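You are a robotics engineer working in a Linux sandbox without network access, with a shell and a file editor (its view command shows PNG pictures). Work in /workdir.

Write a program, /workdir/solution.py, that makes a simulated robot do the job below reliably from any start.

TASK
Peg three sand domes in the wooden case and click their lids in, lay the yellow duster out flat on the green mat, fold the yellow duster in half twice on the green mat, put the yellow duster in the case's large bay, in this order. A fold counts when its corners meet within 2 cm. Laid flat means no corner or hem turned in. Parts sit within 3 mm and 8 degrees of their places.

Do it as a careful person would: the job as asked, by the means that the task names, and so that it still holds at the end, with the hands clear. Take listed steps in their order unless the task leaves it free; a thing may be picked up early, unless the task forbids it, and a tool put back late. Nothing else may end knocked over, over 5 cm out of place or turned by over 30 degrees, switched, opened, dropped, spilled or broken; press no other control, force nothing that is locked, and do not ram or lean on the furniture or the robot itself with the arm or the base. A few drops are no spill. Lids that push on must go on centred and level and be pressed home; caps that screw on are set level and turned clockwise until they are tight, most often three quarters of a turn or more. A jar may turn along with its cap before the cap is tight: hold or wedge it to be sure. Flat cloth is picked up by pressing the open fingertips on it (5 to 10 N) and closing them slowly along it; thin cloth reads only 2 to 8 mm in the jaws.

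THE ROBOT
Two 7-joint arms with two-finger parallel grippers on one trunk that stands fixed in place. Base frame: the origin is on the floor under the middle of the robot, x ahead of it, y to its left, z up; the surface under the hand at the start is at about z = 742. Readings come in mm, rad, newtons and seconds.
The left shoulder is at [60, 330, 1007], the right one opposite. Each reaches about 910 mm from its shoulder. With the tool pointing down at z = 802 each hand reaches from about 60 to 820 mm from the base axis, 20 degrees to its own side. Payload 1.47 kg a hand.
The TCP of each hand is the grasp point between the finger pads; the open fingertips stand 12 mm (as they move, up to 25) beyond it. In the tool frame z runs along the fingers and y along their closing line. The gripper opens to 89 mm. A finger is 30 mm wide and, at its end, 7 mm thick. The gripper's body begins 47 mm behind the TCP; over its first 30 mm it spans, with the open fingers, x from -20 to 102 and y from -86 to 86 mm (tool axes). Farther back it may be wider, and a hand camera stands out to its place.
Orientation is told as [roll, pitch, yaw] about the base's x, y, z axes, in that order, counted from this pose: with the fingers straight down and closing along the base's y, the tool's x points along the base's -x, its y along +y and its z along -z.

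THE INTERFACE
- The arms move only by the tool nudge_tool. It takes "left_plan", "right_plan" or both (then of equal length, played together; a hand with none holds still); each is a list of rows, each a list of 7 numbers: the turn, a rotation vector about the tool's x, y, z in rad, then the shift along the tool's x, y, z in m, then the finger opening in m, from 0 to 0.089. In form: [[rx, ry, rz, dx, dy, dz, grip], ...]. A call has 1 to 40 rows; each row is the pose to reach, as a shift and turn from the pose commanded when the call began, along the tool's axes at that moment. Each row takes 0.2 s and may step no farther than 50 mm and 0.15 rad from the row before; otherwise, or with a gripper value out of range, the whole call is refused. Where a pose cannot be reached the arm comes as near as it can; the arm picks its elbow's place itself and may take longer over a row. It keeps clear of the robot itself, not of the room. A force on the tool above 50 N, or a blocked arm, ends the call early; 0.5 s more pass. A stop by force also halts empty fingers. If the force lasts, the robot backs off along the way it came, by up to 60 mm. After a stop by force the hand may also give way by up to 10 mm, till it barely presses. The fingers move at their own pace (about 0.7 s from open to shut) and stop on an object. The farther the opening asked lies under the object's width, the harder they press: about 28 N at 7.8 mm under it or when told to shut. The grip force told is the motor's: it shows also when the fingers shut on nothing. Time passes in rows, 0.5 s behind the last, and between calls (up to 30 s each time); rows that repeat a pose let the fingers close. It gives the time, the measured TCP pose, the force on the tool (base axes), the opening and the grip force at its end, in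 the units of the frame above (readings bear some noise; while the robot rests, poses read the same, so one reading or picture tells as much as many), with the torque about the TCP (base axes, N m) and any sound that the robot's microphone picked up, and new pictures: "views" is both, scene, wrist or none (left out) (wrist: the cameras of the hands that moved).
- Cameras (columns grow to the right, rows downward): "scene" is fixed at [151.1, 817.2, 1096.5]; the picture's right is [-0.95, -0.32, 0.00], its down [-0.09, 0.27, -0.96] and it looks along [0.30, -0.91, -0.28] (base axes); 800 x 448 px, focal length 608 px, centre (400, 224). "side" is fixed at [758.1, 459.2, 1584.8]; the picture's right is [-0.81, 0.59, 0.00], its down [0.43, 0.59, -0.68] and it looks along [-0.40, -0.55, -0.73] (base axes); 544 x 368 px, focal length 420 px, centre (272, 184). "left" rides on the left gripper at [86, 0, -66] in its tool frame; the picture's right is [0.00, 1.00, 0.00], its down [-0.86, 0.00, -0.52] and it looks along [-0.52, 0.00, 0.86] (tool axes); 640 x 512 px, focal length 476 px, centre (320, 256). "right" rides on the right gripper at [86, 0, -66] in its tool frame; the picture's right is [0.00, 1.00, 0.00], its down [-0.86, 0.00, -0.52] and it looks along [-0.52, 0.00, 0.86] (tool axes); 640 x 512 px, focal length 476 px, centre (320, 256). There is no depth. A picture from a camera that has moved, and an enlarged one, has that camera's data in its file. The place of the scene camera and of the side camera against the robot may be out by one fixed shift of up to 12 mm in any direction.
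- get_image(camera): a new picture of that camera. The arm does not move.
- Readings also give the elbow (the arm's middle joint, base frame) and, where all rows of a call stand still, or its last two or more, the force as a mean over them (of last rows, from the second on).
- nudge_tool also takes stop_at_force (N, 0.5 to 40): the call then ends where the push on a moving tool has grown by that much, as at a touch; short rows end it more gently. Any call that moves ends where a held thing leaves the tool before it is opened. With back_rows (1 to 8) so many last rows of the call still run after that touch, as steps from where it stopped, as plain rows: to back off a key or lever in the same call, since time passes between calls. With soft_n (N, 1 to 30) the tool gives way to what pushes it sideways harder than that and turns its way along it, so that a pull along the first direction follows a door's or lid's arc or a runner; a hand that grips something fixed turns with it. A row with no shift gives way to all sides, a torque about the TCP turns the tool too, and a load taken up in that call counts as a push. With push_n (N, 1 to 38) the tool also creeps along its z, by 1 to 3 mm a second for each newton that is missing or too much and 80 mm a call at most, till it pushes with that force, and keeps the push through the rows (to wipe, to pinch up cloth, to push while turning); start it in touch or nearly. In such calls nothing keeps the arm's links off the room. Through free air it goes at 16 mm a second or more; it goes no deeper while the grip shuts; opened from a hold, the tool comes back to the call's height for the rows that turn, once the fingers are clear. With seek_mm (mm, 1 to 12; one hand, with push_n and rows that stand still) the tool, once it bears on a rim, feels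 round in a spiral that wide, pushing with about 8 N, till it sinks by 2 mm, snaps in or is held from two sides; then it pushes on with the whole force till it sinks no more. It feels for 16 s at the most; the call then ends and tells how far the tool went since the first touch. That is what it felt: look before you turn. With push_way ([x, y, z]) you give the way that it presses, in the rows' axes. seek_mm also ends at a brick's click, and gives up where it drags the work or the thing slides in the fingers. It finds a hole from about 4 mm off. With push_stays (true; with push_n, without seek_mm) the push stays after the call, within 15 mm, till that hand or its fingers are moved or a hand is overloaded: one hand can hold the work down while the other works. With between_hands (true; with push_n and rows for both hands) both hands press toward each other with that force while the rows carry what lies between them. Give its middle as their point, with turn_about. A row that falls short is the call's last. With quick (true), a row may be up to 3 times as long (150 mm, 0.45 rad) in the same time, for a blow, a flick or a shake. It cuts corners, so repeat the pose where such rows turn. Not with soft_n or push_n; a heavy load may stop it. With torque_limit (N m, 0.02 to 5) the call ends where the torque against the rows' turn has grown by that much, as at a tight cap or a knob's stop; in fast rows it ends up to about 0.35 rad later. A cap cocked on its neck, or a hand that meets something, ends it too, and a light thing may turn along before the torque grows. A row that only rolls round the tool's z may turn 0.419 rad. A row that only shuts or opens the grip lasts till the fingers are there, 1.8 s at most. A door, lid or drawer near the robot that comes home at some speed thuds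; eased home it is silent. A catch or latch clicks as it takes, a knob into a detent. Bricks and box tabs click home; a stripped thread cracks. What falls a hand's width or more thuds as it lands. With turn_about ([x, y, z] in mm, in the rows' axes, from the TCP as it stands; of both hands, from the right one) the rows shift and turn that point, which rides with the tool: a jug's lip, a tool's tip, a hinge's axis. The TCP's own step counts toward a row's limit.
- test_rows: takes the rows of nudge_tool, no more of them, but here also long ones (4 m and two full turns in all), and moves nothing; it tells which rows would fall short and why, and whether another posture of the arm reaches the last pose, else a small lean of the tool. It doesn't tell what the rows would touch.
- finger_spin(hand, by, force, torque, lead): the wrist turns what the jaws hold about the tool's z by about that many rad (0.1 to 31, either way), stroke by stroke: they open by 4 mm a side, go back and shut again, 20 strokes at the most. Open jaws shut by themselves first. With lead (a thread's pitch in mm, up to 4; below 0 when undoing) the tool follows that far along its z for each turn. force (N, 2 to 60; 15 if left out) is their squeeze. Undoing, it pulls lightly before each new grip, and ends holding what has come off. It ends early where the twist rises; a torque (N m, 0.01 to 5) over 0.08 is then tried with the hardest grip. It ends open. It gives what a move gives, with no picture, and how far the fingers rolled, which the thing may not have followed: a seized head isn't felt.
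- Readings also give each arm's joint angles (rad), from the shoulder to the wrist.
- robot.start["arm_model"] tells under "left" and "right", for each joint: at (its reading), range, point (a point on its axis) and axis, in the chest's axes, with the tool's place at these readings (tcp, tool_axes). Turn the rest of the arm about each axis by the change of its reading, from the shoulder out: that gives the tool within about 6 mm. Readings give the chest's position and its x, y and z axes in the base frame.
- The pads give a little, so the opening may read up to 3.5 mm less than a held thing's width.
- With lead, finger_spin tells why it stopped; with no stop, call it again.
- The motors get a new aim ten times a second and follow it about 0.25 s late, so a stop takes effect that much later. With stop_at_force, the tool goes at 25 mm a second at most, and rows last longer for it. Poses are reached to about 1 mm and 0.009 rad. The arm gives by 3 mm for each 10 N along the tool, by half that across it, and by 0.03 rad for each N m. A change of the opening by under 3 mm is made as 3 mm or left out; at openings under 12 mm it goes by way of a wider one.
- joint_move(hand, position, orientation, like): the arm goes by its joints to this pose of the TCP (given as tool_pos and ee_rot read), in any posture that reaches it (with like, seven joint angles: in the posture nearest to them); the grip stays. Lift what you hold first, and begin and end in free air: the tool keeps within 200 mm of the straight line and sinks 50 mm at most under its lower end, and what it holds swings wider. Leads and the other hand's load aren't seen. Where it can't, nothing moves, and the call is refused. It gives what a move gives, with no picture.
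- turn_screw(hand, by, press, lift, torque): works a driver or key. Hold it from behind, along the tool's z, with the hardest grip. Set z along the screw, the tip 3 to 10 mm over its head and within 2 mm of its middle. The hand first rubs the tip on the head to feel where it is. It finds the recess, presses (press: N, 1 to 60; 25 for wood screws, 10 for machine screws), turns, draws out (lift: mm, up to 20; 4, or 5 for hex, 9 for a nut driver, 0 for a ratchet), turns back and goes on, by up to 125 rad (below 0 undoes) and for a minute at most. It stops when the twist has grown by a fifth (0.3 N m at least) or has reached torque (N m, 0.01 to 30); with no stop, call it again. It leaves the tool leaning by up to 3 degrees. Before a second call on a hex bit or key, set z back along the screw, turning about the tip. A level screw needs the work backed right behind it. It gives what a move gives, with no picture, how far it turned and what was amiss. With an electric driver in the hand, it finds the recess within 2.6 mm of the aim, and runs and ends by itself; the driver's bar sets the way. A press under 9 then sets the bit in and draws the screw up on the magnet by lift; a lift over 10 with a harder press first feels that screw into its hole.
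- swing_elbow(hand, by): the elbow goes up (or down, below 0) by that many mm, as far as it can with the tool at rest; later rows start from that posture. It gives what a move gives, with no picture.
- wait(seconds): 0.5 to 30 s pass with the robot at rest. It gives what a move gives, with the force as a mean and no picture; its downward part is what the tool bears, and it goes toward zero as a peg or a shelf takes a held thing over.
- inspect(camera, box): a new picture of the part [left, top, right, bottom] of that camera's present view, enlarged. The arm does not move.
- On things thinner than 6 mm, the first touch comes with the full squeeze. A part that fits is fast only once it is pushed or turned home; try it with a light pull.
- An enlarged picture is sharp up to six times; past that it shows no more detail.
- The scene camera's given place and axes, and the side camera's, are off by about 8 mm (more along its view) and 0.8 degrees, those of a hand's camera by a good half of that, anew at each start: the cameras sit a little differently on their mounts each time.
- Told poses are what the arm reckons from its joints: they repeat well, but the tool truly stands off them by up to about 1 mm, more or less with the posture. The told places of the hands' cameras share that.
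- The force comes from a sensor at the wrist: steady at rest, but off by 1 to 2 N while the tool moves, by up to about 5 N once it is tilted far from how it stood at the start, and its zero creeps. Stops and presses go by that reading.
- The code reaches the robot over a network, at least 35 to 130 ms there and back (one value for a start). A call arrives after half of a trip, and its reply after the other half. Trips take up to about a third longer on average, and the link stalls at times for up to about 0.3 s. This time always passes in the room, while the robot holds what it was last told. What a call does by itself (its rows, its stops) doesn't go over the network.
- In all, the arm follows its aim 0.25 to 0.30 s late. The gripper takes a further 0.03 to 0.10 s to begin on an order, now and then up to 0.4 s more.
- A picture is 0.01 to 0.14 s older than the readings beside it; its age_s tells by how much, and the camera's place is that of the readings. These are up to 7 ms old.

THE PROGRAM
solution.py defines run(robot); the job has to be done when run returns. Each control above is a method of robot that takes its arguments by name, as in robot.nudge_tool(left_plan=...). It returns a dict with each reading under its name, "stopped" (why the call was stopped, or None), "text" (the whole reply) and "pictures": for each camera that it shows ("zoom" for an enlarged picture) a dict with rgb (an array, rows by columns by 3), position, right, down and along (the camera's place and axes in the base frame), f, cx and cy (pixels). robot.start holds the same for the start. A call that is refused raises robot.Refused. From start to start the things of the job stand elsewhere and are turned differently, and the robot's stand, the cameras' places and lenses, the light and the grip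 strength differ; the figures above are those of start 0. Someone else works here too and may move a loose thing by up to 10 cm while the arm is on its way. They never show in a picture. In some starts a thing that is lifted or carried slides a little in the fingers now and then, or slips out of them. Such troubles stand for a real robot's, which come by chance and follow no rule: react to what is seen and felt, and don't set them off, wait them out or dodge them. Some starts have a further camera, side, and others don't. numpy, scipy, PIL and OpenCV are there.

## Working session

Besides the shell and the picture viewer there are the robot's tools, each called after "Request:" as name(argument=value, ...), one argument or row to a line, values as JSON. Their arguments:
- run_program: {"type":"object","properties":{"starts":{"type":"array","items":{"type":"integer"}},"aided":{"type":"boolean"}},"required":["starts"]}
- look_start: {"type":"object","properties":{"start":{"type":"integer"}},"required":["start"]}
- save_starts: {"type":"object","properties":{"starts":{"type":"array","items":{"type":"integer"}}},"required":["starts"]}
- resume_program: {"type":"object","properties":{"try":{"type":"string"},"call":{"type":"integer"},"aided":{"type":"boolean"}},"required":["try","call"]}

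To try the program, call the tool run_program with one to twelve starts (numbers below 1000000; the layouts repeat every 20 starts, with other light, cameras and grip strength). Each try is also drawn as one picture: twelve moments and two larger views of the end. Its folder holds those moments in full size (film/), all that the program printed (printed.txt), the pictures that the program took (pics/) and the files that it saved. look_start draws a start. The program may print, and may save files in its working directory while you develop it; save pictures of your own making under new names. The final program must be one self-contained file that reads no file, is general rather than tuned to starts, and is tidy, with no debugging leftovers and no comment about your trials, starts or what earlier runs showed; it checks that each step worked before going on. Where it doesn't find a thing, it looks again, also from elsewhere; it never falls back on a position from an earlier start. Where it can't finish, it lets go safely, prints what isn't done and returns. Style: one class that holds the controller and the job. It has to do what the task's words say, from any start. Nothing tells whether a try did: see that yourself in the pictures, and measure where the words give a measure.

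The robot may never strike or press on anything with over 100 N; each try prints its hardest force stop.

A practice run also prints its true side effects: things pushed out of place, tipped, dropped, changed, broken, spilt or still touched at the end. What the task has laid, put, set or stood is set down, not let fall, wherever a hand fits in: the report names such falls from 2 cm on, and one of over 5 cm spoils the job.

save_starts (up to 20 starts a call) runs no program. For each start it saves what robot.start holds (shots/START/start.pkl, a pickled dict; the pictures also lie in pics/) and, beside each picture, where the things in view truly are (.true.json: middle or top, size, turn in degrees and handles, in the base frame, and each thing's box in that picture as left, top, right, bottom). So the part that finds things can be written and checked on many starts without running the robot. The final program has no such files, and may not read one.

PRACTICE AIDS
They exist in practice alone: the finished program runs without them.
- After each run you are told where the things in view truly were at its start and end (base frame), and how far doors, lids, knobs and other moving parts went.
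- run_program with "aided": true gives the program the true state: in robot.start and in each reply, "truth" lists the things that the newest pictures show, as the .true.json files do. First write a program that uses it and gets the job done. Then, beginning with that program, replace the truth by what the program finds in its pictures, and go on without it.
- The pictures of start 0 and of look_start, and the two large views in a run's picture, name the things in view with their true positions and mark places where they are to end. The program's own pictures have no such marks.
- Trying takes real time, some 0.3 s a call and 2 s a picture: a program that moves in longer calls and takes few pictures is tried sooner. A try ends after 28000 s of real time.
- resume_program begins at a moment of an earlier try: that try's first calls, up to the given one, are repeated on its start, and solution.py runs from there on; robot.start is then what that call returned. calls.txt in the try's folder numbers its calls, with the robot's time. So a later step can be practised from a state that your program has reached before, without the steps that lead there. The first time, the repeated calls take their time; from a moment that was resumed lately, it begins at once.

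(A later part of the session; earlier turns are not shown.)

```bash
cd /workdir; cat src/a_head.py src/a_solid.py src/b_job.py src/b_motion.py
```

```text
"""Pegs three domes in the case, clicks their lids in, then flattens, folds and stows the duster.

Lengths are in mm and angles in rad, in the base frame. A hand's attitude is (yaw, lean x, lean y):
the fingers point from straight down towards (lean x, lean y) by that vector's length.
"""
import itertools
from contextlib import suppress
import json, time  #dbg
from types import SimpleNamespace

import cv2
import numpy as np
from PIL import Image  #dbg
from scipy.optimize import least_squares
from scipy.spatial.distance import cdist
from scipy.spatial.transform import Rotation

HANDS = ('left', 'right')
SIGN = {'left': 1, 'right': -1}
TABLE = 742.0
DOWN = np.diag([-1.0, 1.0, -1.0])
UP = np.array([0.0, 0.0, 1.0])
CAMERA, CAMERA_TILT = np.array([86.0, 0.0, -66.0]), 0.544
FINGERTIP = np.array([0.0, 0.0, 25.0])
PAD = 29.0
UPPER_ARM, FOREARM = 297.7, 351.2
# Balls that enclose a hand (tool axes), and the radii of those along its arm from the wrist back.
HAND_BALLS = np.array([[0, 0, 5, 22], [0, 0, -60, 48], [80, 0, -70, 34], [0, 0, -125, 48], [0, 0, -190, 50],
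                       [0, 0, -247, 62]], float)
RADII = np.r_[HAND_BALLS[:, 3], 75, 60, 65, 90, 65]
HAND_EDGES = np.array([[102, 28, -47], [102, -28, -47], [104, 0, -80], [-20, 62, -47], [-20, -62, -47],
                       [20, 62, -47], [20, -62, -47], [-45, 0, -95]], float)
# Points on a finger: across it, outward from its pad, and back from its tip.
FINGER = np.array([(x, y, z) for x in np.linspace(-14.5, 14.5, 7) for y, z in (
    (0, 0), (3.5, 0), (7, 0), (7, 4), (7, 8), (7, 12), (12, 17), (12, 21), (20, 26), (20, 34), (20, 45),
    (0, 6), (0, 12), (0, 18), (0, 24))])
LEANS = np.array([v for v in itertools.product(np.arange(-20, 21) * 0.05, repeat=2) if np.hypot(*v) < 1.03])

GRID = 50.0
CASE_HALF, BOARD_HALF = np.array([152.0, 115.0]), np.array([100.0, 55.0])
CASE_FLOOR, CASE_TOP, BOARD_TOP, PEG_TOP = TABLE + 6, TABLE + 24, TABLE + 8, TABLE + 13.3
BAY_OFFSET, BAY_HALF, PEG_OFFSET, PEG_BAY_HALF = 37.0, 109.0, -112.2, 33.8
PEG_ROW = (-68.5, 0.0, 68.5)
DUSTER = np.array([312.0, 330.0])
SIDE = DUSTER.mean()


class Trouble(Exception):
    """A step did not go as planned."""


class Slipped(Trouble):
    """What a hand held has left it."""


def unit(v):
    v = np.asarray(v, float)
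    return v / np.maximum(np.linalg.norm(v, axis=-1, keepdims=True), 1e-9)


def norm(v):
    return np.linalg.norm(v, axis=-1)


def wrap(angle, period=2 * np.pi):
    return (angle + period / 2) % period - period / 2


def heading(angle):
    return np.array([np.cos(angle), np.sin(angle)])


def bearing(v):
    return np.arctan2(v[..., 1], v[..., 0])


def perp(v):
    return np.array([-v[1], v[0]])


def cross(a, b):
    return a[..., 0] * b[..., 1] - a[..., 1] * b[..., 0]


def at(xy, z):
    return np.array([xy[0], xy[1], z], float)


def local(xy, pose):
    """Places in the axes of a pose (x, y, angle) on the table."""
    ahead = heading(pose[2])
    return (np.asarray(xy)[..., :2] - pose[:2]) @ np.stack([ahead, perp(ahead)], 1)


def placed(xy, pose):
    ahead = heading(pose[2])
    return pose[:2] + np.asarray(xy) @ np.stack([ahead, perp(ahead)])


def outside(*beyond):
    """The distance from a block, given how far a point lies beyond each pair of its faces; negative within."""
    beyond = np.stack(np.broadcast_arrays(*beyond), -1)
    return norm(np.maximum(beyond, 0)) + np.minimum(beyond.max(-1), 0)


def tip_length(opening):
    """How far the fingertips stand beyond the TCP."""
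    return FINGERTIP[2] - 13 * (opening / 89) ** 2.5


def finger_points(opening):
    return np.concatenate([FINGER * [1, side, -1] + [0, side * opening / 2, tip_length(opening)] for side in (1, -1)])


def axes_of(attitude):
    """The tool's axes (columns) for one attitude or an array of them."""
    o = np.asarray(attitude, float)
    zero = np.zeros_like(o[..., 0])
    lean = Rotation.from_rotvec(np.stack([o[..., 2], -o[..., 1], zero], -1))
    return (lean * Rotation.from_rotvec(np.stack([zero, zero, o[..., 0]], -1))).as_matrix() @ DOWN


def attitude_of(axes, yaw_near):
    lean = unit(axes[:2, 2]) * np.arccos(np.clip(-axes[2, 2], -1, 1))
    upright = Rotation.from_rotvec([-lean[1], lean[0], 0]).as_matrix() @ axes
    return np.array([yaw_near + wrap(bearing(-upright[:2, 0]) - yaw_near), *lean])


def angle_between(axes_a, axes_b):
    return Rotation.from_matrix(axes_a.T @ axes_b).magnitude()


def project(pic, points):
    d = np.asarray(points, float) - pic['position']
    depth = np.maximum(d @ pic['along'], 1e-3)
    return np.stack([pic['cx'] + pic['f'] * (d @ pic['right']) / depth,
                     pic['cy'] + pic['f'] * (d @ pic['down']) / depth], -1)


def rays(pic, pixels):
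    uv = np.asarray(pixels, float)
    return pic['along'] + ((uv[..., :1] - pic['cx']) * pic['right'] + (uv[..., 1:] - pic['cy']) * pic['down']) / pic['f']


def on_plane(pic, pixels, z):
    d = rays(pic, pixels)
    return pic['position'] + d * (z - pic['position'][2]) / d[..., 2:]


def sphere_points(count):
    k = np.arange(count) + 0.5
    z = 1 - 2 * k / count
    return np.c_[np.sqrt(1 - z * z)[:, None] * heading(2.39996 * k).T, z]


def turned(kind, parts, rings, step, **handling):
    """A turned thing: convex parts as (radius, height) from its middle, its creases, and the spacing of the points
    that stand for its edges. For handling: its width in the jaws, their opening round it, how far below its middle
    the fingertips may go (best first), how far the hand may lean to put it in, and the height of its middle once
    it is in its place."""
    return SimpleNamespace(kind=kind, parts=[np.array(p, float) for p in parts], rings=rings, step=step, outlines={},
                           radius=max(r for p in parts for r, _ in p), foot=-parts[0][0][1], **handling)


LID = turned('lid', [[(5.6, -6.75), (5.6, -0.25)], [(7.3, -0.25), (7.3, 0.3)], [(6.1, 0.3), (6.1, 1.6), (5.7, 2.4), (4.2, 3.1)]],
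             [(5.6, -6.75), (7.3, -0.25), (7.3, 0.3), (6.1, 0.3)], 0.8,
             width=14.4, opening=22, depths=(3.7,), slant=0.23, seat=CASE_FLOOR + 36.3)
DOME = turned('dome', [[(22.6, -18), (22.4, -17), (20.5, -13.5)],
                       [(20.5, -13.5), (20.5, -3), (20.3, 1), (19.6, 5), (18.3, 9), (15.8, 13), (12.2, 16), (9, 18)]],
              [(8.3, 18), (6.35, 18)], 1.8, width=40.8, opening=52, depths=(9, 7, 5), slant=0.55, seat=CASE_FLOOR + 18)
PEG = turned('peg', [[(12.2, -7), (12.2, -0.6), (11.6, 0)]], [(11.6, 0)], 1.5)
AXES = sphere_points(360)
LID_HANDLE = 6.4


class Job:
    """The controller of both arms and the job that it does."""

    def __init__(self, robot):
        self.robot = robot
        self.reply = robot.start
        model = self.reply['arm_model']
        self.shoulder = {h: np.add(self.reply['chest position'], model[h]['point'][0]) for h in HANDS}
        self.sense = {h: np.sign(model[h]['axis'][0][2]) for h in HANDS}
        self.links = {h: SimpleNamespace(**{k: np.array(v, float) for k, v in model[h].items()}) for h in HANDS}
        self.place, self.attitude, self.grip = {}, {}, {}
        for h in HANDS:
            self.sync(h, rewind=True)
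            self.grip[h] = 0.0 if self.read(h, 'finger_force') > 3 else min(89.0, float(self.read(h, 'width')))
        self.wall = self.shoulder['right'][1] - 160
        self.mounts, self.lenses = {h: np.zeros(6) for h in HANDS}, {}
        self.mat, self.near_x, self.left_y, self.case, self.board = None, None, None, None, None
        self.free, self.loose, self.mistaken, self.held = None, {}, [], None
        self.pegged, self.lidded = [None] * 3, [None] * 3
        self.snaps, self.board_pushes = 0, 0
        self.random = np.random.default_rng(0)
        self.truth, self.shots, self.t0, self.mode = robot.start.get('truth'), 0, time.time(), {}  #dbg

    # ------------------------------------------------------------------ the arms' geometry

    def read(self, hand, name):
        return np.array(self.reply[f'{hand}_{name}'], float)

    def easy_yaw(self, hand, place):
        """The yaw that leaves the last joint in the middle of its range."""
        return bearing(np.asarray(place)[:2] - self.shoulder[hand][:2]) - np.pi

    def arm(self, hand, places, attitudes):
        """Where the arm lies for an array of tool poses, with its elbow up."""
        shoulder, axes = self.shoulder[hand], axes_of(attitudes)
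        z = axes[..., 2]
        hand_balls = places[:, None] + HAND_BALLS[:, :3] @ axes.transpose(0, 2, 1)
        flange = hand_balls[:, -1]
        offset = unit((flange - shoulder) * [1, 1, 0])
        for _ in range(3):
            offset = unit(offset - z * (offset * z).sum(1, keepdims=True))
            wrist = flange - 76 * offset
            span, out = norm(wrist - shoulder), unit((wrist - shoulder) * [1, 1, 0])
            rise = np.arcsin((wrist - shoulder)[:, 2] / span) + np.arccos(
                np.clip((UPPER_ARM ** 2 + span ** 2 - FOREARM ** 2) / (2 * UPPER_ARM * span), -1, 1))
            elbow = shoulder + UPPER_ARM * (out * np.cos(rise)[:, None] + UP * np.sin(rise)[:, None])
            dip = np.arctan2((wrist - elbow)[:, 2], ((wrist - elbow) * out).sum(1)) - 0.222
            forearm = out * np.cos(dip)[:, None] + UP * np.sin(dip)[:, None]
            bend = np.arctan2((z * out).sum(1) * np.sin(dip) - z[:, 2] * np.cos(dip), (z * forearm).sum(1))
            offset = np.where(bend[:, None] > 0.15, forearm, out)
        offset = unit(flange - wrist)
        guess = bearing(places - shoulder) - np.pi - attitudes[:, 0]
        roll = guess + wrap(np.arctan2(-(offset * axes[..., 1]).sum(1), (offset * axes[..., 0]).sum(1)) - guess)
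        links = [wrist, (2 * wrist + elbow) / 3, (wrist + 2 * elbow) / 3, elbow, (elbow + shoulder) / 2]
        return SimpleNamespace(axes=axes, balls=np.concatenate([hand_balls, np.stack(links, 1)], 1), wrist=wrist,
                               elbow=elbow, out=out, span=span, bend=bend, roll=roll)

    def wall_shortfall(self, hand, arm):
        """By how much the arm comes too near the wall beside the table."""
        ahead = ((arm.elbow - self.shoulder[hand]) * arm.out).sum(1)
        swung = self.shoulder[hand][1] + 0.6 * np.minimum(ahead - 52, 0) + 52 * arm.out[:, 1]
        nearest = np.min([(arm.balls[:, :6, 1] - RADII[:6]).min(1) - 25, arm.wrist[:, 1] - 152,
                          np.minimum(arm.elbow[:, 1], swung) - 152], 0)
        return np.maximum(self.wall - nearest, 0)

    def misfit(self, hand, places, attitudes, nearest=190):
        """Zero for tool poses that the arm reaches clear of the room, with its wrist no nearer than that to its
        shoulder; else about the mm that it lacks."""
        arm = self.arm(hand, places, attitudes)
        edges = places[:, None] + HAND_EDGES @ arm.axes.transpose(0, 2, 1)
        lacks = [arm.span - 625, nearest - arm.span, 100 * (0.25 - arm.bend), 100 * (abs(arm.roll) - 2.8),
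                 (self.ground(edges, 15) + 8 - edges[..., 2]).max(1),
                 (self.ground(arm.balls[:, 3:7], 40) + 8 + RADII[3:7] - arm.balls[:, 3:7, 2]).max(1)]
        return np.maximum(lacks, 0).sum(0) + self.wall_shortfall(hand, arm)

    def ground(self, xy, margin):
        """The height of what stands at these places: the mat, the case's rim, its large bay or its domes."""
        if self.case is None:
            return np.full(xy.shape[:-1], TABLE)
        xy = local(xy, self.case)
        blocks = [((PEG_OFFSET, 0), np.array([21, 91]) + margin), ((BAY_OFFSET, 0), BAY_HALF - margin), (0, CASE_HALF + margin)]
        return np.select([(abs(xy - middle) < half).all(-1) for middle, half in blocks], [792.0, CASE_FLOOR, CASE_TOP], TABLE)

    def best_pose(self, hand, tip, yaw, lean=(0, 0), leans=LEANS, flat=True):
        """The pose that fits and leans most nearly as asked, with the fingertips (flat: their lowest edge) at tip."""
        for options in (np.array([lean], float), leans):
            attitudes = np.c_[np.full(len(options), yaw), options]
            axes = axes_of(attitudes)
            places = tip - axes @ FINGERTIP + flat * UP * (15 * abs(axes[:, 2, :1]) + 5 * abs(axes[:, 2, 1:2]))
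            lack = self.misfit(hand, places, attitudes)
            cost = norm(options - lean) + 0.1 * lack
            k = np.argmin(cost)
            if lack[k] == 0:
                break
        return SimpleNamespace(place=places[k], attitude=attitudes[k], lack=lack[k], cost=cost[k])

    @staticmethod
    def gaps_between(lefts, rights):
        """The room between the arms for each of these left and each of these right ones, given by their balls."""
        apart = cdist(lefts.reshape(-1, 3), rights.reshape(-1, 3)).reshape(len(lefts), len(RADII), len(rights), -1)
        return (apart - RADII[:, None, None] - RADII).min((1, 3))

    def arms_gap(self, left, right):
        return self.gaps_between(*(self.arm(h, p.place[None], p.attitude[None]).balls for h, p in zip(HANDS, (left, right))))[0, 0]

    def chain(self, hand, joints):
        """The TCP, the tool's axes, the elbow and the Jacobian for an array of joint angles."""
        links = self.links[hand]
        turn, shift = np.tile(np.eye(3), (len(joints), 1, 1)), self.shoulder[hand] - links.point[0]
        points, axes = [], []
        for point, axis, change in zip(links.point, unit(links.axis), (joints - links.at).T):
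            points.append(turn @ point + shift)
            axes.append(turn @ axis)
            turn = turn @ Rotation.from_rotvec(np.outer(change, axis)).as_matrix()
            shift = points[-1] - turn @ point
        tcp = turn @ links.tcp + shift
        jacobian = np.concatenate([np.cross(axes, tcp - points) / 1000, axes], 2).transpose(1, 2, 0)
        return tcp, turn @ links.tool_axes.T, points[3], jacobian

    def reach(self, hand, joints, place, axes):
        """The joint angles and the elbow with which an arm reaches a pose nearby; like the arm, it changes them least."""
        for _ in range(2):
            tcp, tool, elbow, jacobian = self.chain(hand, joints)
            error = np.c_[(place - tcp) / 1000, Rotation.from_matrix(axes @ tool.transpose(0, 2, 1)).as_rotvec()]
            inverse = jacobian.transpose(0, 2, 1) @ np.linalg.inv(jacobian @ jacobian.transpose(0, 2, 1) + 1e-5 * np.eye(6))
            joints = joints + (inverse @ error[..., None])[..., 0]
        return joints, elbow

    def elbow_room(self, hand, joints, way):
        """How far each of these postures keeps the elbow off the wall and high up, and the joints off their limits
        and off the shoulder's dead point, while the hand follows the way."""
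        room, (low, high) = np.full(len(joints), np.inf), self.links[hand].range.T
        for (a, u), (b, v) in zip([(self.place[hand], self.attitude[hand])] + way, way):
            for s in np.linspace(0, 1, 2 + int(norm(b - a) / 30 + norm(v - u) / 0.15))[1:]:
                joints, elbow = self.reach(hand, joints, a + s * (b - a), axes_of(u + s * (v - u)))
                room = np.min([room, elbow[:, 1] - self.wall - 140, elbow[:, 2] - TABLE - 220, abs(elbow[:, 1]) - 60,
                               15 + 100 * np.minimum(joints - low, high - joints).min(1),
                               50 * np.hypot(joints[:, 1], np.cos(joints[:, 2]))], 0)
        return room

    # ------------------------------------------------------------------ motion

    def order(self, control, **arguments):
        try:
            self.reply = control(**arguments)
        except self.robot.Refused as refusal:
            raise Trouble(f'a move was refused: {refusal}') from None
        self.watch()  #dbg

    def mind_elbow(self, hand, way):
        """Swivels an arm about its resting hand where the posture that it has leaves too little room on that way."""
        place, axes = self.place[hand], axes_of(self.attitude[hand])
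        postures = [self.read(hand, 'joint angles')[None]]
        if self.elbow_room(hand, postures[0], way)[0] > 18:
            return
        for sign in (1, -1):
            onward = sign * np.eye(7)[0]
            for _ in range(12):
                free = np.linalg.svd(self.chain(hand, postures[-1])[3][0])[2][-1]
                onward = free * np.sign(free @ onward)
                postures.append(self.reach(hand, postures[-1] + 0.2 * onward, place, axes)[0])
            postures.reverse()
        postures = np.concatenate(postures)
        room = self.elbow_room(hand, postures, way)
        room = np.minimum(room[1:-1], (room[:-2] + room[2:]) / 2)
        steps = int(np.argmax(np.minimum(room, 35) - 0.7 * abs(np.arange(-11, 12)))) - 11
        self.log('elbow', hand, steps, np.round(room[[11, 11 + steps]]))  #dbg
        for k in np.linspace(0, steps, 1 + (abs(steps) + 2) // 3)[1:]:
            self.move_joints(hand, place, axes, postures[12 + round(k)])
        if steps: self.log('   joints off', np.round(self.read(hand, 'joint angles') - postures[12 + steps], 2).tolist())  #dbg

    def sync(self, hand, rewind=False):
        """Takes the measured pose for the commanded one; with rewind, the yaw's whole turns come from the joints."""
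        self.place[hand] = self.read(hand, 'tool_pos')
        if rewind:
            yaw = self.easy_yaw(hand, self.place[hand]) - self.sense[hand] * self.read(hand, 'joint angles')[6]
        else:
            yaw = self.attitude[hand][0]
        self.attitude[hand] = attitude_of(self.tool_axes(hand), yaw)

    def tool_axes(self, hand):
        return Rotation.from_euler('xyz', self.read(hand, 'ee_rot')).as_matrix() @ DOWN

    def fingertip(self, hand):
        return self.place[hand] + axes_of(self.attitude[hand]) @ FINGERTIP

    def play(self, ways, step=45.0, hold=0, **options):
        """Takes the hands through their waypoints (place, attitude, opening; None keeps a value) together."""
        turn = 0.13
        if options.get('quick'):
            step, turn = 90.0, 0.33
        now = {h: (self.place[h], self.attitude[h], self.grip[h]) for h in ways}
        poses = {h: [] for h in ways}
        for points in zip(*ways.values()):
            goal = {h: [old if new is None else np.array(new, float) for old, new in zip(now[h], point)]
                    for h, point in zip(ways, points)}
            rows = max(1, *(int(np.ceil(max(norm(goal[h][0] - now[h][0]) / step,
                                            1.08 * norm(goal[h][1] - now[h][1]) / turn))) for h in ways))
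            for h, s in itertools.product(ways, np.arange(1, rows + 1) / rows):
                poses[h].append((now[h][0] + s * (goal[h][0] - now[h][0]), now[h][1] + s * (goal[h][1] - now[h][1]),
                                 float(goal[h][2])))
            now = goal
        for h in ways:
            poses[h] += poses[h][-1:] * hold
        for first in range(0, max(map(len, poses.values())), 40):
            self.nudge({h: poses[h][first:first + 40] for h in ways}, options)
            if self.reply['stopped']:
                if 'stop_at_force' in options:
                    return
                raise (Slipped if 'left the tool' in self.reply['stopped'] else Trouble)(self.reply['stopped'])

    def nudge(self, poses, options):
        plans = {}
        for h, rows in poses.items():
            back = axes_of(self.attitude[h]).T
            plans[h + '_plan'] = [[*map(float, Rotation.from_matrix(back @ axes_of(o)).as_rotvec()),
                                   *map(float, back @ (p - self.place[h]) / 1000), g / 1000] for p, o, g in rows]
        self.order(self.robot.nudge_tool, **plans, **options)
        self.snaps += any(line.startswith('heard') and 'snap' in line for line in self.reply['text'].split('\n'))
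        worst = 0
        for h, rows in poses.items():
            self.place[h], self.attitude[h], self.grip[h] = rows[-1]
            off = norm(self.place[h] - self.read(h, 'tool_pos'))
            turned = angle_between(axes_of(self.attitude[h]), self.tool_axes(h))
            felt = self.reply['stopped'] or 'push_n' in options
            if felt or off > 1.5 or turned > 0.02:
                if not felt and (off > 6 or turned > 0.03): self.log('short', h, round(off, 1), round(turned, 3), self.notes())  #dbg
                self.sync(h)
            else:
                self.place[h] = 0.65 * self.place[h] + 0.35 * self.read(h, 'tool_pos')
            worst = max(worst, 0 if felt else off + 100 * turned)
        if worst > 30:
            raise Trouble('a hand fell short of its aim')

    def shift(self, hands, by, grip=None, **options):
        self.play({h: [(self.place[h] + by, None, grip)] for h in hands}, **options)

    def free_pose(self, hand, place, attitude):
        """The pose, or one near it that fits: leant about the fingertips, and moved off the wall if need be."""
        pose = self.best_pose(hand, place + axes_of(attitude) @ FINGERTIP, attitude[0], attitude[1:], flat=False)
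        aside = self.wall_shortfall(hand, self.arm(hand, pose.place[None], pose.attitude[None]))[0]
        return pose.place + [aside, aside, 0], pose.attitude

    def travel(self, goals, height=0.0):
        """Brings hands to (place, attitude, opening) through free air, no lower than height on the way."""
        ways = {}
        for h, (place, attitude, grip) in goals.items():
            start, end = (at(p, max(p[2], height)) for p in (self.place[h], place))
            ways[h] = [(*self.free_pose(h, start + s * (end - start), self.attitude[h] + s * (attitude - self.attitude[h])),
                        grip if s else None) for s in np.linspace(0, 1, 5)] + [(place, attitude, grip)]
        if all(place[2] >= height for place, _, _ in goals.values()):
            ways = {h: way[:-2] + way[-1:] for h, way in ways.items()}
        if all(self.place[h][2] >= height for h in goals):
            ways = {h: way[1:] for h, way in ways.items()}
        for h, way in ways.items():
            self.mind_elbow(h, [pose[:2] for pose in way])
        self.play(ways, quick=True, hold=1)

    def move_joints(self, hand, place, axes, like):
        self.order(self.robot.joint_move, hand=hand, position=place.tolist(), like=[float(q) for q in like],
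                   orientation=Rotation.from_matrix(axes @ DOWN).as_euler('xyz').tolist())
        self.sync(hand, rewind=True)
        if self.reply['stopped']:
            raise Trouble(self.reply['stopped'])

    def posture(self, hand, place, attitude):
        """Goes to a pose by the joints, ending with the elbow up and the shoulder half turned."""
        arm = self.arm(hand, place[None], attitude[None])
        way, sense = bearing(arm.out[0]), self.sense[hand]
        first = 0.5 * way + 0.1 if hand == 'right' else way
        self.move_joints(hand, place, axes_of(attitude), [sense * first, 0, sense * (way - first), 2, 0, 1.2, sense * arm.roll[0]])

    def tidy_arm(self, hand):
        """Brings an elbow that has strayed sideways or down back up."""
        place, attitude = self.place[hand], self.attitude[hand]
        strayed = norm(self.read(hand, 'elbow') - self.arm(hand, place[None], attitude[None]).elbow[0])
        if strayed > 90 or abs(self.read(hand, 'joint angles')[0]) > 1.4:
            self.posture(hand, place, attitude)

    def open_wide(self, hand):
        if self.read(hand, 'width') < 87:
            self.shift([hand], 0, grip=89, hold=2)

    def view_pose(self, hand, aim, distance, yaw, tilt=0.0):
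        """The pose that fits and has the camera look at aim from that far, as nearly as it can from straight above
        (or tilted by so much, with the tool more upright)."""
        lean = (tilt - CAMERA_TILT) * heading(yaw)
        attitudes = np.c_[np.full(len(LEANS) + 1, yaw), np.r_[[lean], LEANS]]
        axes = axes_of(attitudes)
        places = aim - axes @ (CAMERA + distance * np.array([-np.sin(CAMERA_TILT), 0, np.cos(CAMERA_TILT)]))
        k = np.argmin(norm(attitudes[:, 1:] - lean) + 0.1 * self.misfit(hand, places, attitudes))
        return places[k], attitudes[k]
```

```bash
cd /workdir; sed -n 1,300p src/e_cloth.py
```

```text
    # ------------------------------------------------------------------ the duster: looking and pinching

    def rest_pose(self, hand):
        place = np.array([480, self.case[1] + 290, 1040] if hand == 'left' else [560, self.wall + 230, 1040])
        return place, np.array([self.easy_yaw(hand, place), 0, 0]), 89

    def find_duster(self, name='top'):
        """Looks down on the mat beside the case, and again from elsewhere until the whole duster shows."""
        over = np.array([self.near_x + 180, self.case[1] - 305])
        for attempt in range(5):
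            pose = self.view_pose('right', at(over, TABLE), 560, -1.5 * np.pi)
            self.travel({'left': self.rest_pose('left'), 'right': (*pose, 89)}, 860)
            for h in HANDS:
                self.tidy_arm(h)
            self.open_wide('right')
            shape = self.duster_shape(self.picture('right', name))
            self.cloth_truth()  #dbg
            if shape is not None and shape.cut is None:
                return shape
            self.log('look again', None if shape is None else shape.cut)  #dbg
            aim = shape.cut if shape is not None else self.case[:2] + [100 * attempt - 100, -100]
            over = over + unit(aim - over) * 90
        raise Trouble('the duster is not to be seen whole')

    @staticmethod
    def spot(xy, ridge, inward, opening=40, play=0.0, neat=False, deeper=None, most=np.inf):
        """A place to pinch: the way its ridge will run (give or take play) and the way into the cloth. In a neat
        pinch the inner finger stays put, and the ridge is spread out afterwards. The spot moves by deeper for each
        mm more of opening; a pinch thicker than most has caught a second layer."""
        return SimpleNamespace(xy=xy, ridge=ridge, inward=inward, opening=opening, play=play, neat=neat, most=most,
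                               deeper=inward / 2 if deeper is None else deeper, shut=xy + neat * inward * opening / 2)

    def pinch_poses(self, hand, spot):
        """The ways in which a hand can stand on a spot with its fingers' faces along the spot's ridge."""
        found, easy = [], self.easy_yaw(hand, spot.xy)
        floor = min(self.ground(spot.xy, 0), CASE_FLOOR)
        tips = UP * tip_length(spot.opening)
        fingers = tips + [[x, s * (spot.opening / 2 + y), z] for x in (-16, 16) for s in (-1, 1) for y, z in ((8, 0), (20, -25))]
        for half_turn, off in itertools.product((0, 1, -1), (0, 0.25, -0.25, 0.5, -0.5, 0.8, -0.8, 1.2, -1.2, 1.57)):
            if abs(off) <= spot.play:
                yaw = easy + wrap(spot.ridge - easy, np.pi) + half_turn * np.pi + off
                pose = self.best_pose(hand, at(spot.xy, floor), yaw, leans=np.outer(np.arange(-12, 16) * -0.05, heading(yaw)))
                pose.cost = 2 * pose.cost + abs(off) + 0.15 * abs(yaw - easy)
                axes = axes_of(pose.attitude)
                pose.place = pose.place + axes @ (FINGERTIP - tips)
                outer = pose.place + fingers @ axes.T
                if pose.lack < 6 and (self.ground(outer[:, :2], 6) <= np.maximum(outer[:, 2], floor)).all():
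                    found.append(pose)
        return sorted(found, key=lambda pose: pose.cost)[:5]

    def hover(self, openings, ways, clear=45):
        """Brings the hands over the first poses of their ways, ready to follow them."""
        self.travel({h: (*self.free_pose(h, way[0].place + UP * clear, way[0].attitude), openings[h]) for h, way in ways.items()}, 850)
        for h, way in ways.items():
            self.mind_elbow(h, [(pose.place, pose.attitude) for pose in way] + [(way[-1].place + UP * 60, way[-1].attitude)])

    def press(self, hands, force):
        """Lowers fingertips that stand just over the cloth until they press on it."""
        for _ in range(3):
            self.shift(hands, 0, push_n=force, hold=3)
            hands = [h for h in hands if self.read(h, 'wrist_force')[2] < 0.65 * force]
            if not hands:
                return

    def work_fingers(self, openings, drifts, force):
        """Slowly opens or shuts fingertips that press on the cloth, while each hand moves by its drift. The fingers
        grow longer as they shut, so the hands make up for that."""
        steps = int(max(abs(opening - self.grip[h]) for h, opening in openings.items()) // 6.5) + 1
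        ways = {}
        for h, opening in openings.items():
            first, along = self.grip[h], axes_of(self.attitude[h])[:, 2] * (1 if opening > self.grip[h] else 0.7)
            ways[h] = [(self.place[h] + drifts[h] * (w - first) / (opening - first) + along * (tip_length(first) - tip_length(w)), None, w)
                       for w in np.maximum(np.linspace(first, opening, steps + 1)[1:], 12)]
        self.play(ways, hold=1, push_n=force)

    def gather(self, poses, openings, drifts, force=7):
        """Presses the open fingertips down at these poses, shuts them slowly and lifts them a little. Meanwhile each
        hand moves by its drift times the way of a finger."""
        hands = list(poses)
        self.play({h: [(pose.place + UP * 25, pose.attitude, openings[h]), (pose.place + UP * 5, None, None)]
                   for h, pose in poses.items()}, step=25)
        self.press(hands, force)
        self.say('press', hands)  #dbg
        with suppress(Slipped):
            self.work_fingers(dict.fromkeys(hands, 12), {h: drifts[h] * (openings[h] - 12) / 2 for h in hands}, force)
        self.say('worked', hands)  #dbg
        stalled = hands
        for drift, opening in ((5, 7), (0, 0), (0, 0)):
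            with suppress(Slipped):
                self.play({h: [(self.place[h] + UP * 3 + drifts[h] * drift, None, opening), (None, None, None), (None, None, 0)]
                           for h in stalled})
            self.say('shut', stalled)  #dbg
            stalled = [h for h in stalled if self.read(h, 'finger_force') < 14 and self.read(h, 'width') > 5]
            if not stalled:
                break
        self.lift(hands, 25)
        self.say('lifted', hands)  #dbg

    def pinch(self, spots, ways, clear=45, tries=4):
        """Pinches up a ridge of cloth at each spot. A hand that misses tries again with a larger bite, and one that
        has caught two layers with a smaller one."""
        hands, places = list(spots), {h: ways[h][0].place for h in spots}
        self.hover({h: spots[h].opening for h in hands}, ways, clear)
        for h, spot in spots.items():
            spot.outer = -np.sign(axes_of(ways[h][0].attitude)[:2, 1] @ spot.inward)
        for attempt in range(tries):
            self.gather({h: SimpleNamespace(place=places[h], attitude=ways[h][0].attitude) for h in hands},
                        {h: spots[h].opening for h in hands}, {h: -self.outward(h, spots[h]) * spots[h].neat for h in hands})
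            widths = {h: self.read(h, 'width') for h in hands}
            hands = [h for h in hands if widths[h] < 1.8 or (widths[h] > spots[h].most and attempt < 2)]
            if not hands:
                return
            self.log('MISS', hands, widths)  #dbg
            held = {h: spots[h] for h in (hands if attempt < tries - 1 else spots) if self.holds(h)}
            if held:
                self.shift(held, -UP * 24, step=13)
                self.spread(held)
            for h in hands:
                bite = -8 if widths[h] >= 1.8 else 8 if spots[h].opening >= 40 else 5
                spots[h].opening, places[h] = spots[h].opening + bite, places[h] + at(spots[h].deeper * bite, 0)
        self.lift(list(spots), 45)
        raise Trouble('a pinch missed')

    def outward(self, hand, spot):
        """The level way from the inner finger to the outer one."""
        return at(unit(axes_of(self.attitude[hand])[:2, 1]), 0) * spot.outer

    def lift(self, hands, by):
        """Raises the hands, also where something slips from them on the way."""
        ways = {h: [(*self.free_pose(h, self.place[h] + UP * by, self.attitude[h]), None)] if by > 30
                else [(self.place[h] + UP * by, None, None)] for h in hands}
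        for _ in range(3):
            with suppress(Slipped):
                return self.play(ways, step=15)

    def holds(self, hand):
        return self.grip[hand] < 5 and self.read(hand, 'width') > 0.6

    def spread(self, spots, sweep=0):
        """Undoes pinches: the fingers press and open, in a neat pinch the outer one alone, and move outward by sweep."""
        self.press(spots, 4)
        openings = {h: spot.opening + 8 for h, spot in spots.items()}
        self.work_fingers(openings, {h: self.outward(h, spot) * (spot.neat * openings[h] / 2 + sweep) for h, spot in spots.items()}, 4)
        self.say('spread', spots)  #dbg

    def canted(self, hand, tip, outward):
        """A pose with the fingertips at tip, and the outer one a little lower than the inner where the arm allows."""
        yaw, lean = self.attitude[hand][0], self.attitude[hand][1:]
        leans = np.outer(np.arange(-15, 16) * 0.05, heading(yaw)) - 0.02 * outward[:2]
        pose = self.best_pose(hand, tip, yaw, leans[norm(leans - lean).argmin()], leans)
        return pose if pose.lack < 10 else self.best_pose(hand, tip, yaw, lean)

    def release(self, spots, onward=None):
        """Lets go of cloth that lies. Either the ridges are tipped over by that much in the way of the drag, or the
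        hands land inward, so that the loose corners trail under the outer fingers, and these spread the ridges out."""
        if onward is None:
            sweep, out = 14, {h: self.outward(h, spot) for h, spot in spots.items()}
            self.carry_cloth({h: [self.canted(h, at(self.fingertip(h) - out[h] * sweep, TABLE + 5), out[h])] for h in spots}, step=7)
            self.true_corners('landed')  #dbg
            self.spread(spots, sweep)
        else:
            self.shift(spots, -UP * 10, step=7)
            self.play({h: [(None, None, 20), (self.place[h] + UP * 6, None, None),
                           (*self.free_pose(h, self.place[h] + at(onward, 9), self.attitude[h]), None)] for h in spots}, step=14)
        self.lift(list(spots), 45)

    def let_go(self):
        """Lays whatever cloth the hands still hold on the mat, opens them and lifts them clear."""
        for _ in range(4):
            try:
                if self.read('right', 'elbow')[1] < self.wall + 145:
                    self.shift(['right'], np.array([50.0, 30, 5]), step=20)
                holding = [h for h in HANDS if self.holds(h)]
                if len(holding) == 1 and self.fingertip(holding[0])[2] > TABLE + 120:
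                    other = HANDS[holding[0] == 'left']
                    self.travel({other: self.rest_pose(other)}, 860)
                    above = at([self.near_x + 170, self.left_y - 130], self.fingertip(holding[0])[2])
                    self.carry_cloth({holding[0]: [self.best_pose(holding[0], above, self.attitude[holding[0]][0])]}, step=35)
                if holding:
                    tips = {h: self.fingertip(h) for h in holding}
                    self.carry_cloth({h: [self.best_pose(h, at(tip, self.ground(tip[:2], 25) + 20), self.attitude[h][0], self.attitude[h][1:])]
                                      for h, tip in tips.items()}, step=35)
                    self.shift(holding, 0, grip=30, hold=1)
                for h in HANDS:
                    if self.fingertip(h)[2] < TABLE + 80:
                        self.lift([h], 60)
                return self.travel({'left': self.rest_pose('left')}, 860)
            except Trouble as trouble:
                self.log('TROUBLE again', trouble)  #dbg
        self.shift(HANDS, UP * 20, grip=30, hold=1)

    # ------------------------------------------------------------------ the duster: laying

    def lay_by_one(self, spot):
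        """Hangs the duster from one spot and drags it out on the mat, so that a corner trails on the left.
        Gives the place where the hand let go, or None if the spot is out of reach."""
        start, end = np.array([self.near_x + 50, self.left_y - 15]), np.array([self.near_x + 290, self.left_y - 360])
        best = None
        for pose in self.pinch_poses('right', spot):
            yaw = pose.attitude[0]
            turn = np.clip(self.easy_yaw('right', end) - yaw, -1, 1)
            way = [self.best_pose('right', tip, yaw + turn * s) for s, tip in
                   ((0.2, at(spot.xy, TABLE + 230)), (1, at(start, TABLE + 455)),
                    (1, at((start + end) / 2, TABLE + 230)), (1, at(end, TABLE + 18)))]
            cost = pose.cost + sum(p.cost for p in way) / 4
            if max(p.lack for p in way) < 15 and (best is None or cost < best[0]):
                best = cost, pose, way
        if best is None:
            return None
        _, pose, way = best
        self.pinch({'right': spot}, {'right': [pose] + way}, clear=90)
        self.play({'right': [(p.place, p.attitude, None) for p in way[:2]]}, hold=2)
        self.play({'right': [(p.place, p.attitude, None) for p in way[2:]]}, step=38)
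        self.say('laid', ['right'])  #dbg
        self.release({'right': spot}, unit(end - start) * 22)
        return end

    @staticmethod
    def lay(end, drag, length, longest, tip=None, from_left=False):
        """A two-handed lay: where it ends, whether it is dragged away from the robot (1) or towards it (-1), the
        length that hangs below the hands, the most that may lie between them, and how far the pinches are tipped over."""
        return SimpleNamespace(end=np.array(end), drag=np.array([drag, 0.0]), length=length, longest=longest, tip=tip, from_left=from_left)

    @staticmethod
    def stations(held, lay, span):
        """The stations from the pinch up to where the cloth hangs, and from there down to where it lies and up again."""
        middle, angle = (held['left'] + held['right']) / 2, bearing(held['left'] - held['right'])
        turn = wrap(np.pi / 2 - angle)
        end = lay.end - [0, span / 2 * lay.from_left]
        hang = end - lay.drag * (lay.length + 30)
        up = [(middle + (hang - middle) * onward ** 2, angle + turn * onward, TABLE + 25 + lay.length * rise, turn * onward)
              for onward, rise in ((0.25, 0.34), (0.5, 0.68), (0.75, 1), (1, 1))]
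        down = [(hang + (end - hang) * s, angle + turn, TABLE + height, turn) for s, height in
                ((0, lay.length + 22), (0.33, lay.length * 0.7), (0.66, lay.length * 0.36), (0.9, 30), (1, 13 if lay.tip else 20))]
        return up, down + [(end + lay.drag * (lay.tip or 0), angle + turn, TABLE + 70, turn)]

    def pair_way(self, hand, yaw, stations, span):
        """A hand's poses at stations (middle, direction from right to left, height, turn from the pinch)."""
        return [self.best_pose(hand, at(middle + SIGN[hand] * heading(angle) * span / 2, z), yaw + turn) for middle, angle, z, turn in stations]

    def plan_pair(self, spots, lay=None):
        """Chooses how two hands stand on their spots so that both can follow the whole lay; None if they cannot."""
        held = {h: spots[h].shut for h in HANDS}
        near = norm(held['left'] - held['right'])
        choices = {}
        for h in HANDS:
            choices[h] = []
            for pose in self.pinch_poses(h, spots[h]):
                way = [pose]
                for part, span in enumerate((near, max(near, lay.longest - 8)) if lay else ()):
                    way += self.pair_way(h, pose.attitude[0], self.stations(held, lay, span)[part], span)
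                if max(p.lack for p in way) < 15:
                    choices[h].append((pose.cost + np.mean([p.cost for p in way]), way))
        best = None
        for (left_cost, left), (right_cost, right) in itertools.product(*choices.values()):
            gap = min(self.arms_gap(a, b) for a, b in zip(left, right))
            cost = left_cost + right_cost + max(20 - gap, 0) / 20
            if gap > -2 and (best is None or cost < best.cost):
                best = SimpleNamespace(cost=cost, gap=gap, spots=spots, lay=lay, ways={'left': left, 'right': right})
        return best

    def lay_by_two(self, plan, slack=1.0):
        """Pinches, hangs the duster taut between the hands and drags it down onto its place."""
        spots, lay = plan.spots, plan.lay
        self.log('plan cost %.2f gap %.0f' % (plan.cost, plan.gap))  #dbg
        self.pinch(spots, plan.ways)
        yaws = {h: plan.ways[h][0].attitude[0] for h in HANDS}
        held = {h: self.fingertip(h)[:2] for h in HANDS}
        span = norm(held['left'] - held['right']) - slack

        def follow(stations, **options):
            self.carry_cloth({h: self.pair_way(h, yaws[h], stations, span) for h in HANDS}, **options)

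        up = self.stations(held, lay, max(span, lay.longest - 40))[0]
        follow(up, step=40, hold=1)
        self.say('up', HANDS)  #dbg
        if lay.longest > span:
            slack, span = span, lay.longest
            follow(up[-1:], stop_at_force=2.5)
            self.say('taut from %.0f to %.0f' % (slack, norm(self.fingertip('left') - self.fingertip('right'))), HANDS)  #dbg
            span = max(slack, norm(self.fingertip('left') - self.fingertip('right')) - 8)
        down = self.stations(held, lay, span)[1]
        self.mind_elbow('right', [(pose.place, pose.attitude) for pose in self.pair_way('right', yaws['right'], down, span)])
        follow(down[:1], hold=2)
        if self.mode['film']: self.picture('left', 'hang'); self.picture('right', 'hang'); self.cloth_truth()  #dbg
        follow(down[1:-1], step=32)
        self.say('laid', HANDS)  #dbg
        self.release(spots, lay.tip and lay.drag * lay.tip)

    def both_ways(self, a, b):
        """Two places as (left hand's, right hand's), the likelier order first."""
        middle = (a.point + b.point) / 2
        across = perp(sum(unit(middle - self.shoulder[h][:2]) for h in HANDS))
        return [(a, b), (b, a)][::1 if (a.point - b.point) @ across > 0 else -1]

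    # ------------------------------------------------------------------ the duster: unfolding

    def tip_near(self, shape, index):
        """The outline's tip at this index, or a blunt one made there."""
        point = shape.line[index]
```

```bash
cd /workdir; sed -n 300,520p src/e_cloth.py
```

```text
        point = shape.line[index]
        near = [t for t in shape.tips if norm(t.point - point) < 22]
        if not near:
            near = [SimpleNamespace(index=index, point=point, real=0.0, blunt=10.0, inward=unit(shape.centre - point))]
            shape.tips += near
        return min(near, key=lambda t: norm(t.point - point))

    def plan_ends(self, shape, head):
        """A lay by the corner that trailed behind one hand and by the duster's other end."""
        first = self.tip_near(shape, np.argmax(norm(shape.line - head)))
        last = self.tip_near(shape, np.argmax(norm(shape.line - first.point)))
        for left, right in self.both_ways(first, last):
            across = unit(left.point - right.point)
            spots = {h: self.spot(t.point + unit(t.inward + s * across) * 28, bearing(across), s * across, play=1.57)
                     for h, t, s in (('left', left, -1), ('right', right, 1))}
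            plan = self.plan_pair(spots, self.lay([self.near_x + 25, self.left_y - 20], -1, 0.92 * SIDE, 1.35 * SIDE, 22, True))
            if plan:
                plan.likely = [(np.array([1, 0]), 1.0)] + [
                    (unit([-0.3, s]), 0.8 if t is first else 0.35) for t, s in ((left, 1), (right, -1))]
                return plan
        return None

    def plan_hem(self, shape, likely, over):
        """A lay by two neighbouring corners. The outline's tips may be where a fold meets a hem; likely tells in
        which ways the last lay has put true corners outermost, and how surely."""
        openness = np.clip((shape.area / DUSTER.prod() - 0.5) / 0.3, 0.25, 0.8)
        known = [(self.tip_near(shape, np.argmax(shape.line @ way)), value) for way, value in likely]
        for tip in shape.tips:
            tip.trust = max([openness * tip.real] + [value + 0.3 * tip.real for t, value in known if t is tip])
        found = []
        for a, b in itertools.permutations(shape.tips, 2):
            between = np.roll(shape.line, -a.index, 0)[:(b.index - a.index) % len(shape.line)]
            chord = norm(b.point - a.point)
            if 0.6 * SIDE < chord < 1.12 * SIDE and 2 * len(between) < 1.4 * chord:
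                bow = abs(cross(between - a.point, unit(b.point - a.point))).max()
                found.append((a.trust + b.trust - bow / 80 - max(abs(chord - 0.97 * SIDE) - 20, 0) / 100, a, b))
        for score, a, b in sorted(found, key=lambda f: -f[0]):
            self.log('hem', np.round(a.point), np.round(b.point), round(score, 2), round(a.real, 1), round(b.real, 1))  #dbg
            inward = perp(unit(b.point - a.point))
            plans = [self.plan_drag(left, right, inward, over, 3.2 if openness < 0.3 else np.inf) for left, right in self.both_ways(a, b) if score > 0.7]
            if any(plans):
                return min(filter(None, plans), key=lambda plan: plan.cost + 0.5 * plan.lay.drag[0])
        return None

    def plan_drag(self, left, right, inward, over, most):
        """A lay with the hem ahead, and with the same face up unless the duster is to be turned over."""
        across = unit(left.point - right.point)
        onward = np.sign(cross(across, inward)) * (-1 if over else 1)
        spots = {'left': self.corner_spot(left, -across, inward, most), 'right': self.corner_spot(right, across, inward, most)}
        x = self.near_x + 15 + 30 * over if onward < 0 else max(self.near_x - 25, self.mat[0] + 20) + SIDE + 15 - 30 * over
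        plan = self.plan_pair(spots, self.lay([x, self.left_y - SIDE / 2 - 22], onward, SIDE - 15, SIDE - 20, 50 if over else None))
        if plan:
            plan.likely = [(unit([-onward, s]), 0.7) for s in (0.8, -0.8)] + [
                (unit([onward, s]), min(0.4, 0.4 * tip.trust)) for tip, s in ((left, 1), (right, -1))]
        return plan

    def corner_spot(self, tip, along, inward, most):
        if tip.real > 0.5:
            return self.spot(tip.corner + along * 30 + inward * 15, bearing(inward), along, 40, 0.5, True, along / 2 + 0.7 * inward, most)
        into = unit(2 * tip.inward + inward + along)
        return self.spot(tip.point + into * 32, bearing(perp(into)), into, play=1.2, neat=True)

    def single_spots(self, shape, anywhere):
        """Spots to hang the duster from: the outline's far tips, unless anywhere will do, then any part of its rim."""
        for tip in sorted(shape.tips, key=lambda t: -norm(t.point - shape.centre) * self.random.uniform(0.6, 1)) * (not anywhere):
            yield self.spot(tip.point + tip.inward * 26, bearing(tip.inward), tip.inward, play=1.57)
        for point in self.random.permutation(shape.line[::15]):
            inward = unit(shape.centre - point)
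            yield self.spot(point + inward * 26, bearing(inward), inward, play=1.57)

    def pull_hem(self, square, way):
        """Presses two fingertips on the corners of the far hem (way 1) or the near one (-1), and draws them outward
        and apart. Tells whether they were in reach."""
        k = int(np.argmax((square.corners + np.roll(square.corners, -1, 0))[:, 0] * way))
        corners = np.roll(square.corners, -k, 0)
        inward = perp(unit(corners[1] - corners[0]))
        ends = [SimpleNamespace(point=p, blunt=b) for p, b in zip(corners[:2], np.roll(square.blunt, -k))]
        left, right = self.both_ways(*ends)[0]
        across = unit(left.point - right.point)
        spots = {h: self.spot(end.point + unit(inward - s * across) * (17 + end.blunt), bearing(inward), inward, 0, play=0.8)
                 for h, end, s in (('left', left, 1), ('right', right, -1))}
        plan = self.plan_pair(spots)
        if plan is None:
            return False
        room = corners[:2, 0].min() - self.near_x + 5 if way < 0 else self.near_x + 410 - corners[:2, 0].max()
        onward = -inward * np.clip(room, 0, 75)
        apart = across * (max(square.sides[k - 2] - square.sides[k], 0) + left.blunt + right.blunt + 8) / 2
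        for h, s in zip(HANDS, (1, -1)):
            attitude = plan.ways[h][0].attitude
            plan.ways[h].append(self.best_pose(h, at(spots[h].xy + onward + s * apart, TABLE), attitude[0], attitude[1:],
                                               np.outer(np.arange(-15, 16) * 0.05, heading(attitude[0]))))
        self.hover(dict.fromkeys(HANDS, 0), plan.ways)
        self.play({h: [(start.place + UP * 5, start.attitude, None)] for h, (start, _) in plan.ways.items()}, step=22)
        self.press(HANDS, 4)
        self.say('press', HANDS)  #dbg
        self.play({h: [(self.place[h] + end.place - start.place, end.attitude, None)] for h, (start, end) in plan.ways.items()},
                  step=12, hold=1, push_n=4)
        self.say('pulled', HANDS)  #dbg
        self.lift(HANDS, 45)
        return True

    def short_lines(self, square):
        """Lines across the duster: where they leave its outline, the length that they lack, and whether they run along
        the weave. Those that lack the most come first."""
        a, b, c, d = square.corners
        shares = np.linspace(0.045, 0.955, 5)[:, None]
        longer = square.sides[::2].max() > square.sides[1::2].max()
        lines = [(a, c, norm(c - a) + 3, False), (b, d, norm(d - b) + 3, False)]
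        for (p, q, r, s), length in zip(((a, b, d, c), (b, c, a, d)), DUSTER[::1 if longer else -1]):
            lines += [(u, v, length, True) for u, v in zip(p + shares * (q - p), r + shares * (s - r))]
        found = []
        for u, v, length, straight in lines:
            near = square.line[abs(cross(square.line - u, unit(v - u))) < 5]
            if len(near) > 1:
                ends = near[[(near @ (v - u)).argmin(), (near @ (v - u)).argmax()]]
                found.append((ends, length - norm(ends[1] - ends[0]), straight))
        self.log('lacks', [round(f[1]) for f in found])  #dbg
        return sorted((line for line in found if line[1] > 8), key=lambda line: -line[1])

    def plan_strokes(self, ends, hold, start, beyond):
        """The hands' poses near both ends of a line: where they hold the duster down, and from where to where they
        stroke it outward. None if there is no room for them."""
        ends = min((dict(zip(HANDS, ends[::way])) for way in (1, -1)), key=lambda e: sum(norm(e[h] - self.shoulder[h][:2]) ** 4 for h in HANDS))
        points, yaws, self.end = {}, {}, dict.fromkeys(HANDS, 0)
        for h, other in (HANDS, HANDS[::-1]):
            out, easy = unit(ends[h] - ends[other]), self.easy_yaw(h, ends[h])
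            clear = [xy for xy in ends[h] + np.linspace(-20, beyond, 12)[:, None] * out if self.ground(xy, 24) == TABLE and xy[0] > self.mat[0] + 10]
            if not clear:
                return None
            places = ends[h] - hold * out, ends[h] - start * out, clear[-1]
            points[h] = np.array([at(xy, TABLE) for xy in places] + [at(places[0], TABLE + 80), at(places[2], TABLE + 40)])
            yaws[h] = easy + wrap(bearing(perp(out)) - easy, np.pi)
        try:
            return {h: way[:3] for h, way in self.stance(points, yaws).items()}
        except Trouble:
            return None

    def stroke(self, ways, pressed):
        """Each hand in turn strokes outward while the other holds the duster down. Across the weave, where cloth
        gives, the fingertips only brush it and then pat it."""
        self.hover(dict.fromkeys(HANDS, 0), ways)
        for h, other in (HANDS, HANDS[::-1]):
            start, end = ways[h][1:]
            self.play({g: [(pose.place + UP * z, None, None) for z in (35, 6)] for g, pose in ((h, start), (other, ways[other][0]))}, step=25)
            self.press(HANDS, 3)
            self.press([other], 8)
            self.say('held', HANDS)  #dbg
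            if pressed:
                self.shift([h], end.place - start.place, step=10, hold=1, push_n=3)
            else:
                self.shift([h], UP * 3)
                self.shift([h], end.place - start.place, step=12)
                self.press([h], 3)
            self.say('stroked', HANDS)  #dbg
            self.lift(HANDS, 30)

    def brush(self, square):
        """Strokes outward over both ends of the duster's shortest line, to open what is turned in on top there.
        Tells whether there was such a line."""
        for ends, lack, straight in self.short_lines(square):
            start = np.clip(lack + 25, 45, 75)
            ways = self.plan_strokes(ends, max(start, 60), start, min(lack + 8, 50) if straight else min(lack - 8, 40))
            if ways:
                self.log('line', np.round(ends).tolist(), round(lack), straight)  #dbg
                self.stroke(ways, straight)
                return True
        return False

    @staticmethod
    def flaw(square):
        """By how many mm the outline falls short of that of a flat rectangle."""
        if square is None:
            return np.inf
        return max(square.wavy, square.blunt.max() - 2, abs(square.sides[:2] - square.sides[2:]).max() / 2, square.skew / 5,
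                   DUSTER.sum() + 4 - square.sides.sum() / 2)

    def flatten(self, likely):
        """Works the duster open by turns of hanging and dragging it, then smooths it; gives its outline. What stays
        turned in is underneath, and comes on top when the duster is turned over."""
        head, chores, before = None, [], np.inf
        hangs = closed_lays = open_lays = 0
        for turn in range(self.mode['rounds']):
            try:
                shape = self.find_duster()
                square = self.square_of(shape)
                flaw = self.flaw(square)
                self.log('ROUND after %.0f' % flaw, 'area', round(shape.area), square and ('sides', np.round(square.sides).tolist(), 'wavy', round(square.wavy), 'blunt', np.round(square.blunt).tolist(), 'skew', round(square.skew)))  #dbg
                if flaw < 7 + min(open_lays + 2 * (not chores), 4):
                    if square.centre[0] < self.near_x + 205 or not self.pull_hem(square, -1):
                        return square
                    self.log('DO nearer')  #dbg
                    continue
                if chores[:1] == ['again'] and flaw > before - 3:
                    chores = [chore for chore in chores if chore != 'again']
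                done, before = False, flaw
                while chores and flaw < 65 and not done:
                    chore = chores.pop(0)
                    done = self.brush(square) if chore in ('stroke', 'again') else (chore > 0 or flaw < 25) and self.pull_hem(square, chore)
                if done:
                    self.log('DO', chore)  #dbg
                    continue
                closed_lays = 0 if shape.area > 0.7 * DUSTER.prod() else closed_lays
                open_lays = open_lays + 1 if flaw < 45 else 0
                if head is not None:
                    plan, slack = self.plan_ends(shape, head), 25
                else:
                    plan, slack = self.plan_hem(shape, likely, open_lays % 3 == self.mode['over']) if closed_lays < 2 else None, 4
                self.log('DO', 'one' if plan is None else 'hem%+d' % plan.lay.drag[0] + ' over' * bool(plan.lay.tip) if head is None else 'ends')  #dbg
                hem, head, likely, chores = head is None, None, [], []
                if plan:
                    closed_lays += hem
                    self.lay_by_two(plan, slack)
                    likely, strokes = plan.likely, ['stroke', 'again', 'again']
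                    chores = strokes + [1, -1] if plan.lay.tip else [1] + strokes + [-1] if plan.lay.drag[0] < 0 else []
                else:
                    hangs, closed_lays = hangs + 1, 0
                    head = next((end for end in map(self.lay_by_one, self.single_spots(shape, hangs % 2 == 0)) if end is not None), None)
            except Trouble as trouble:
                self.log('TROUBLE', trouble)  #dbg
                self.let_go()
        raise Trouble('the duster does not come flat')
```

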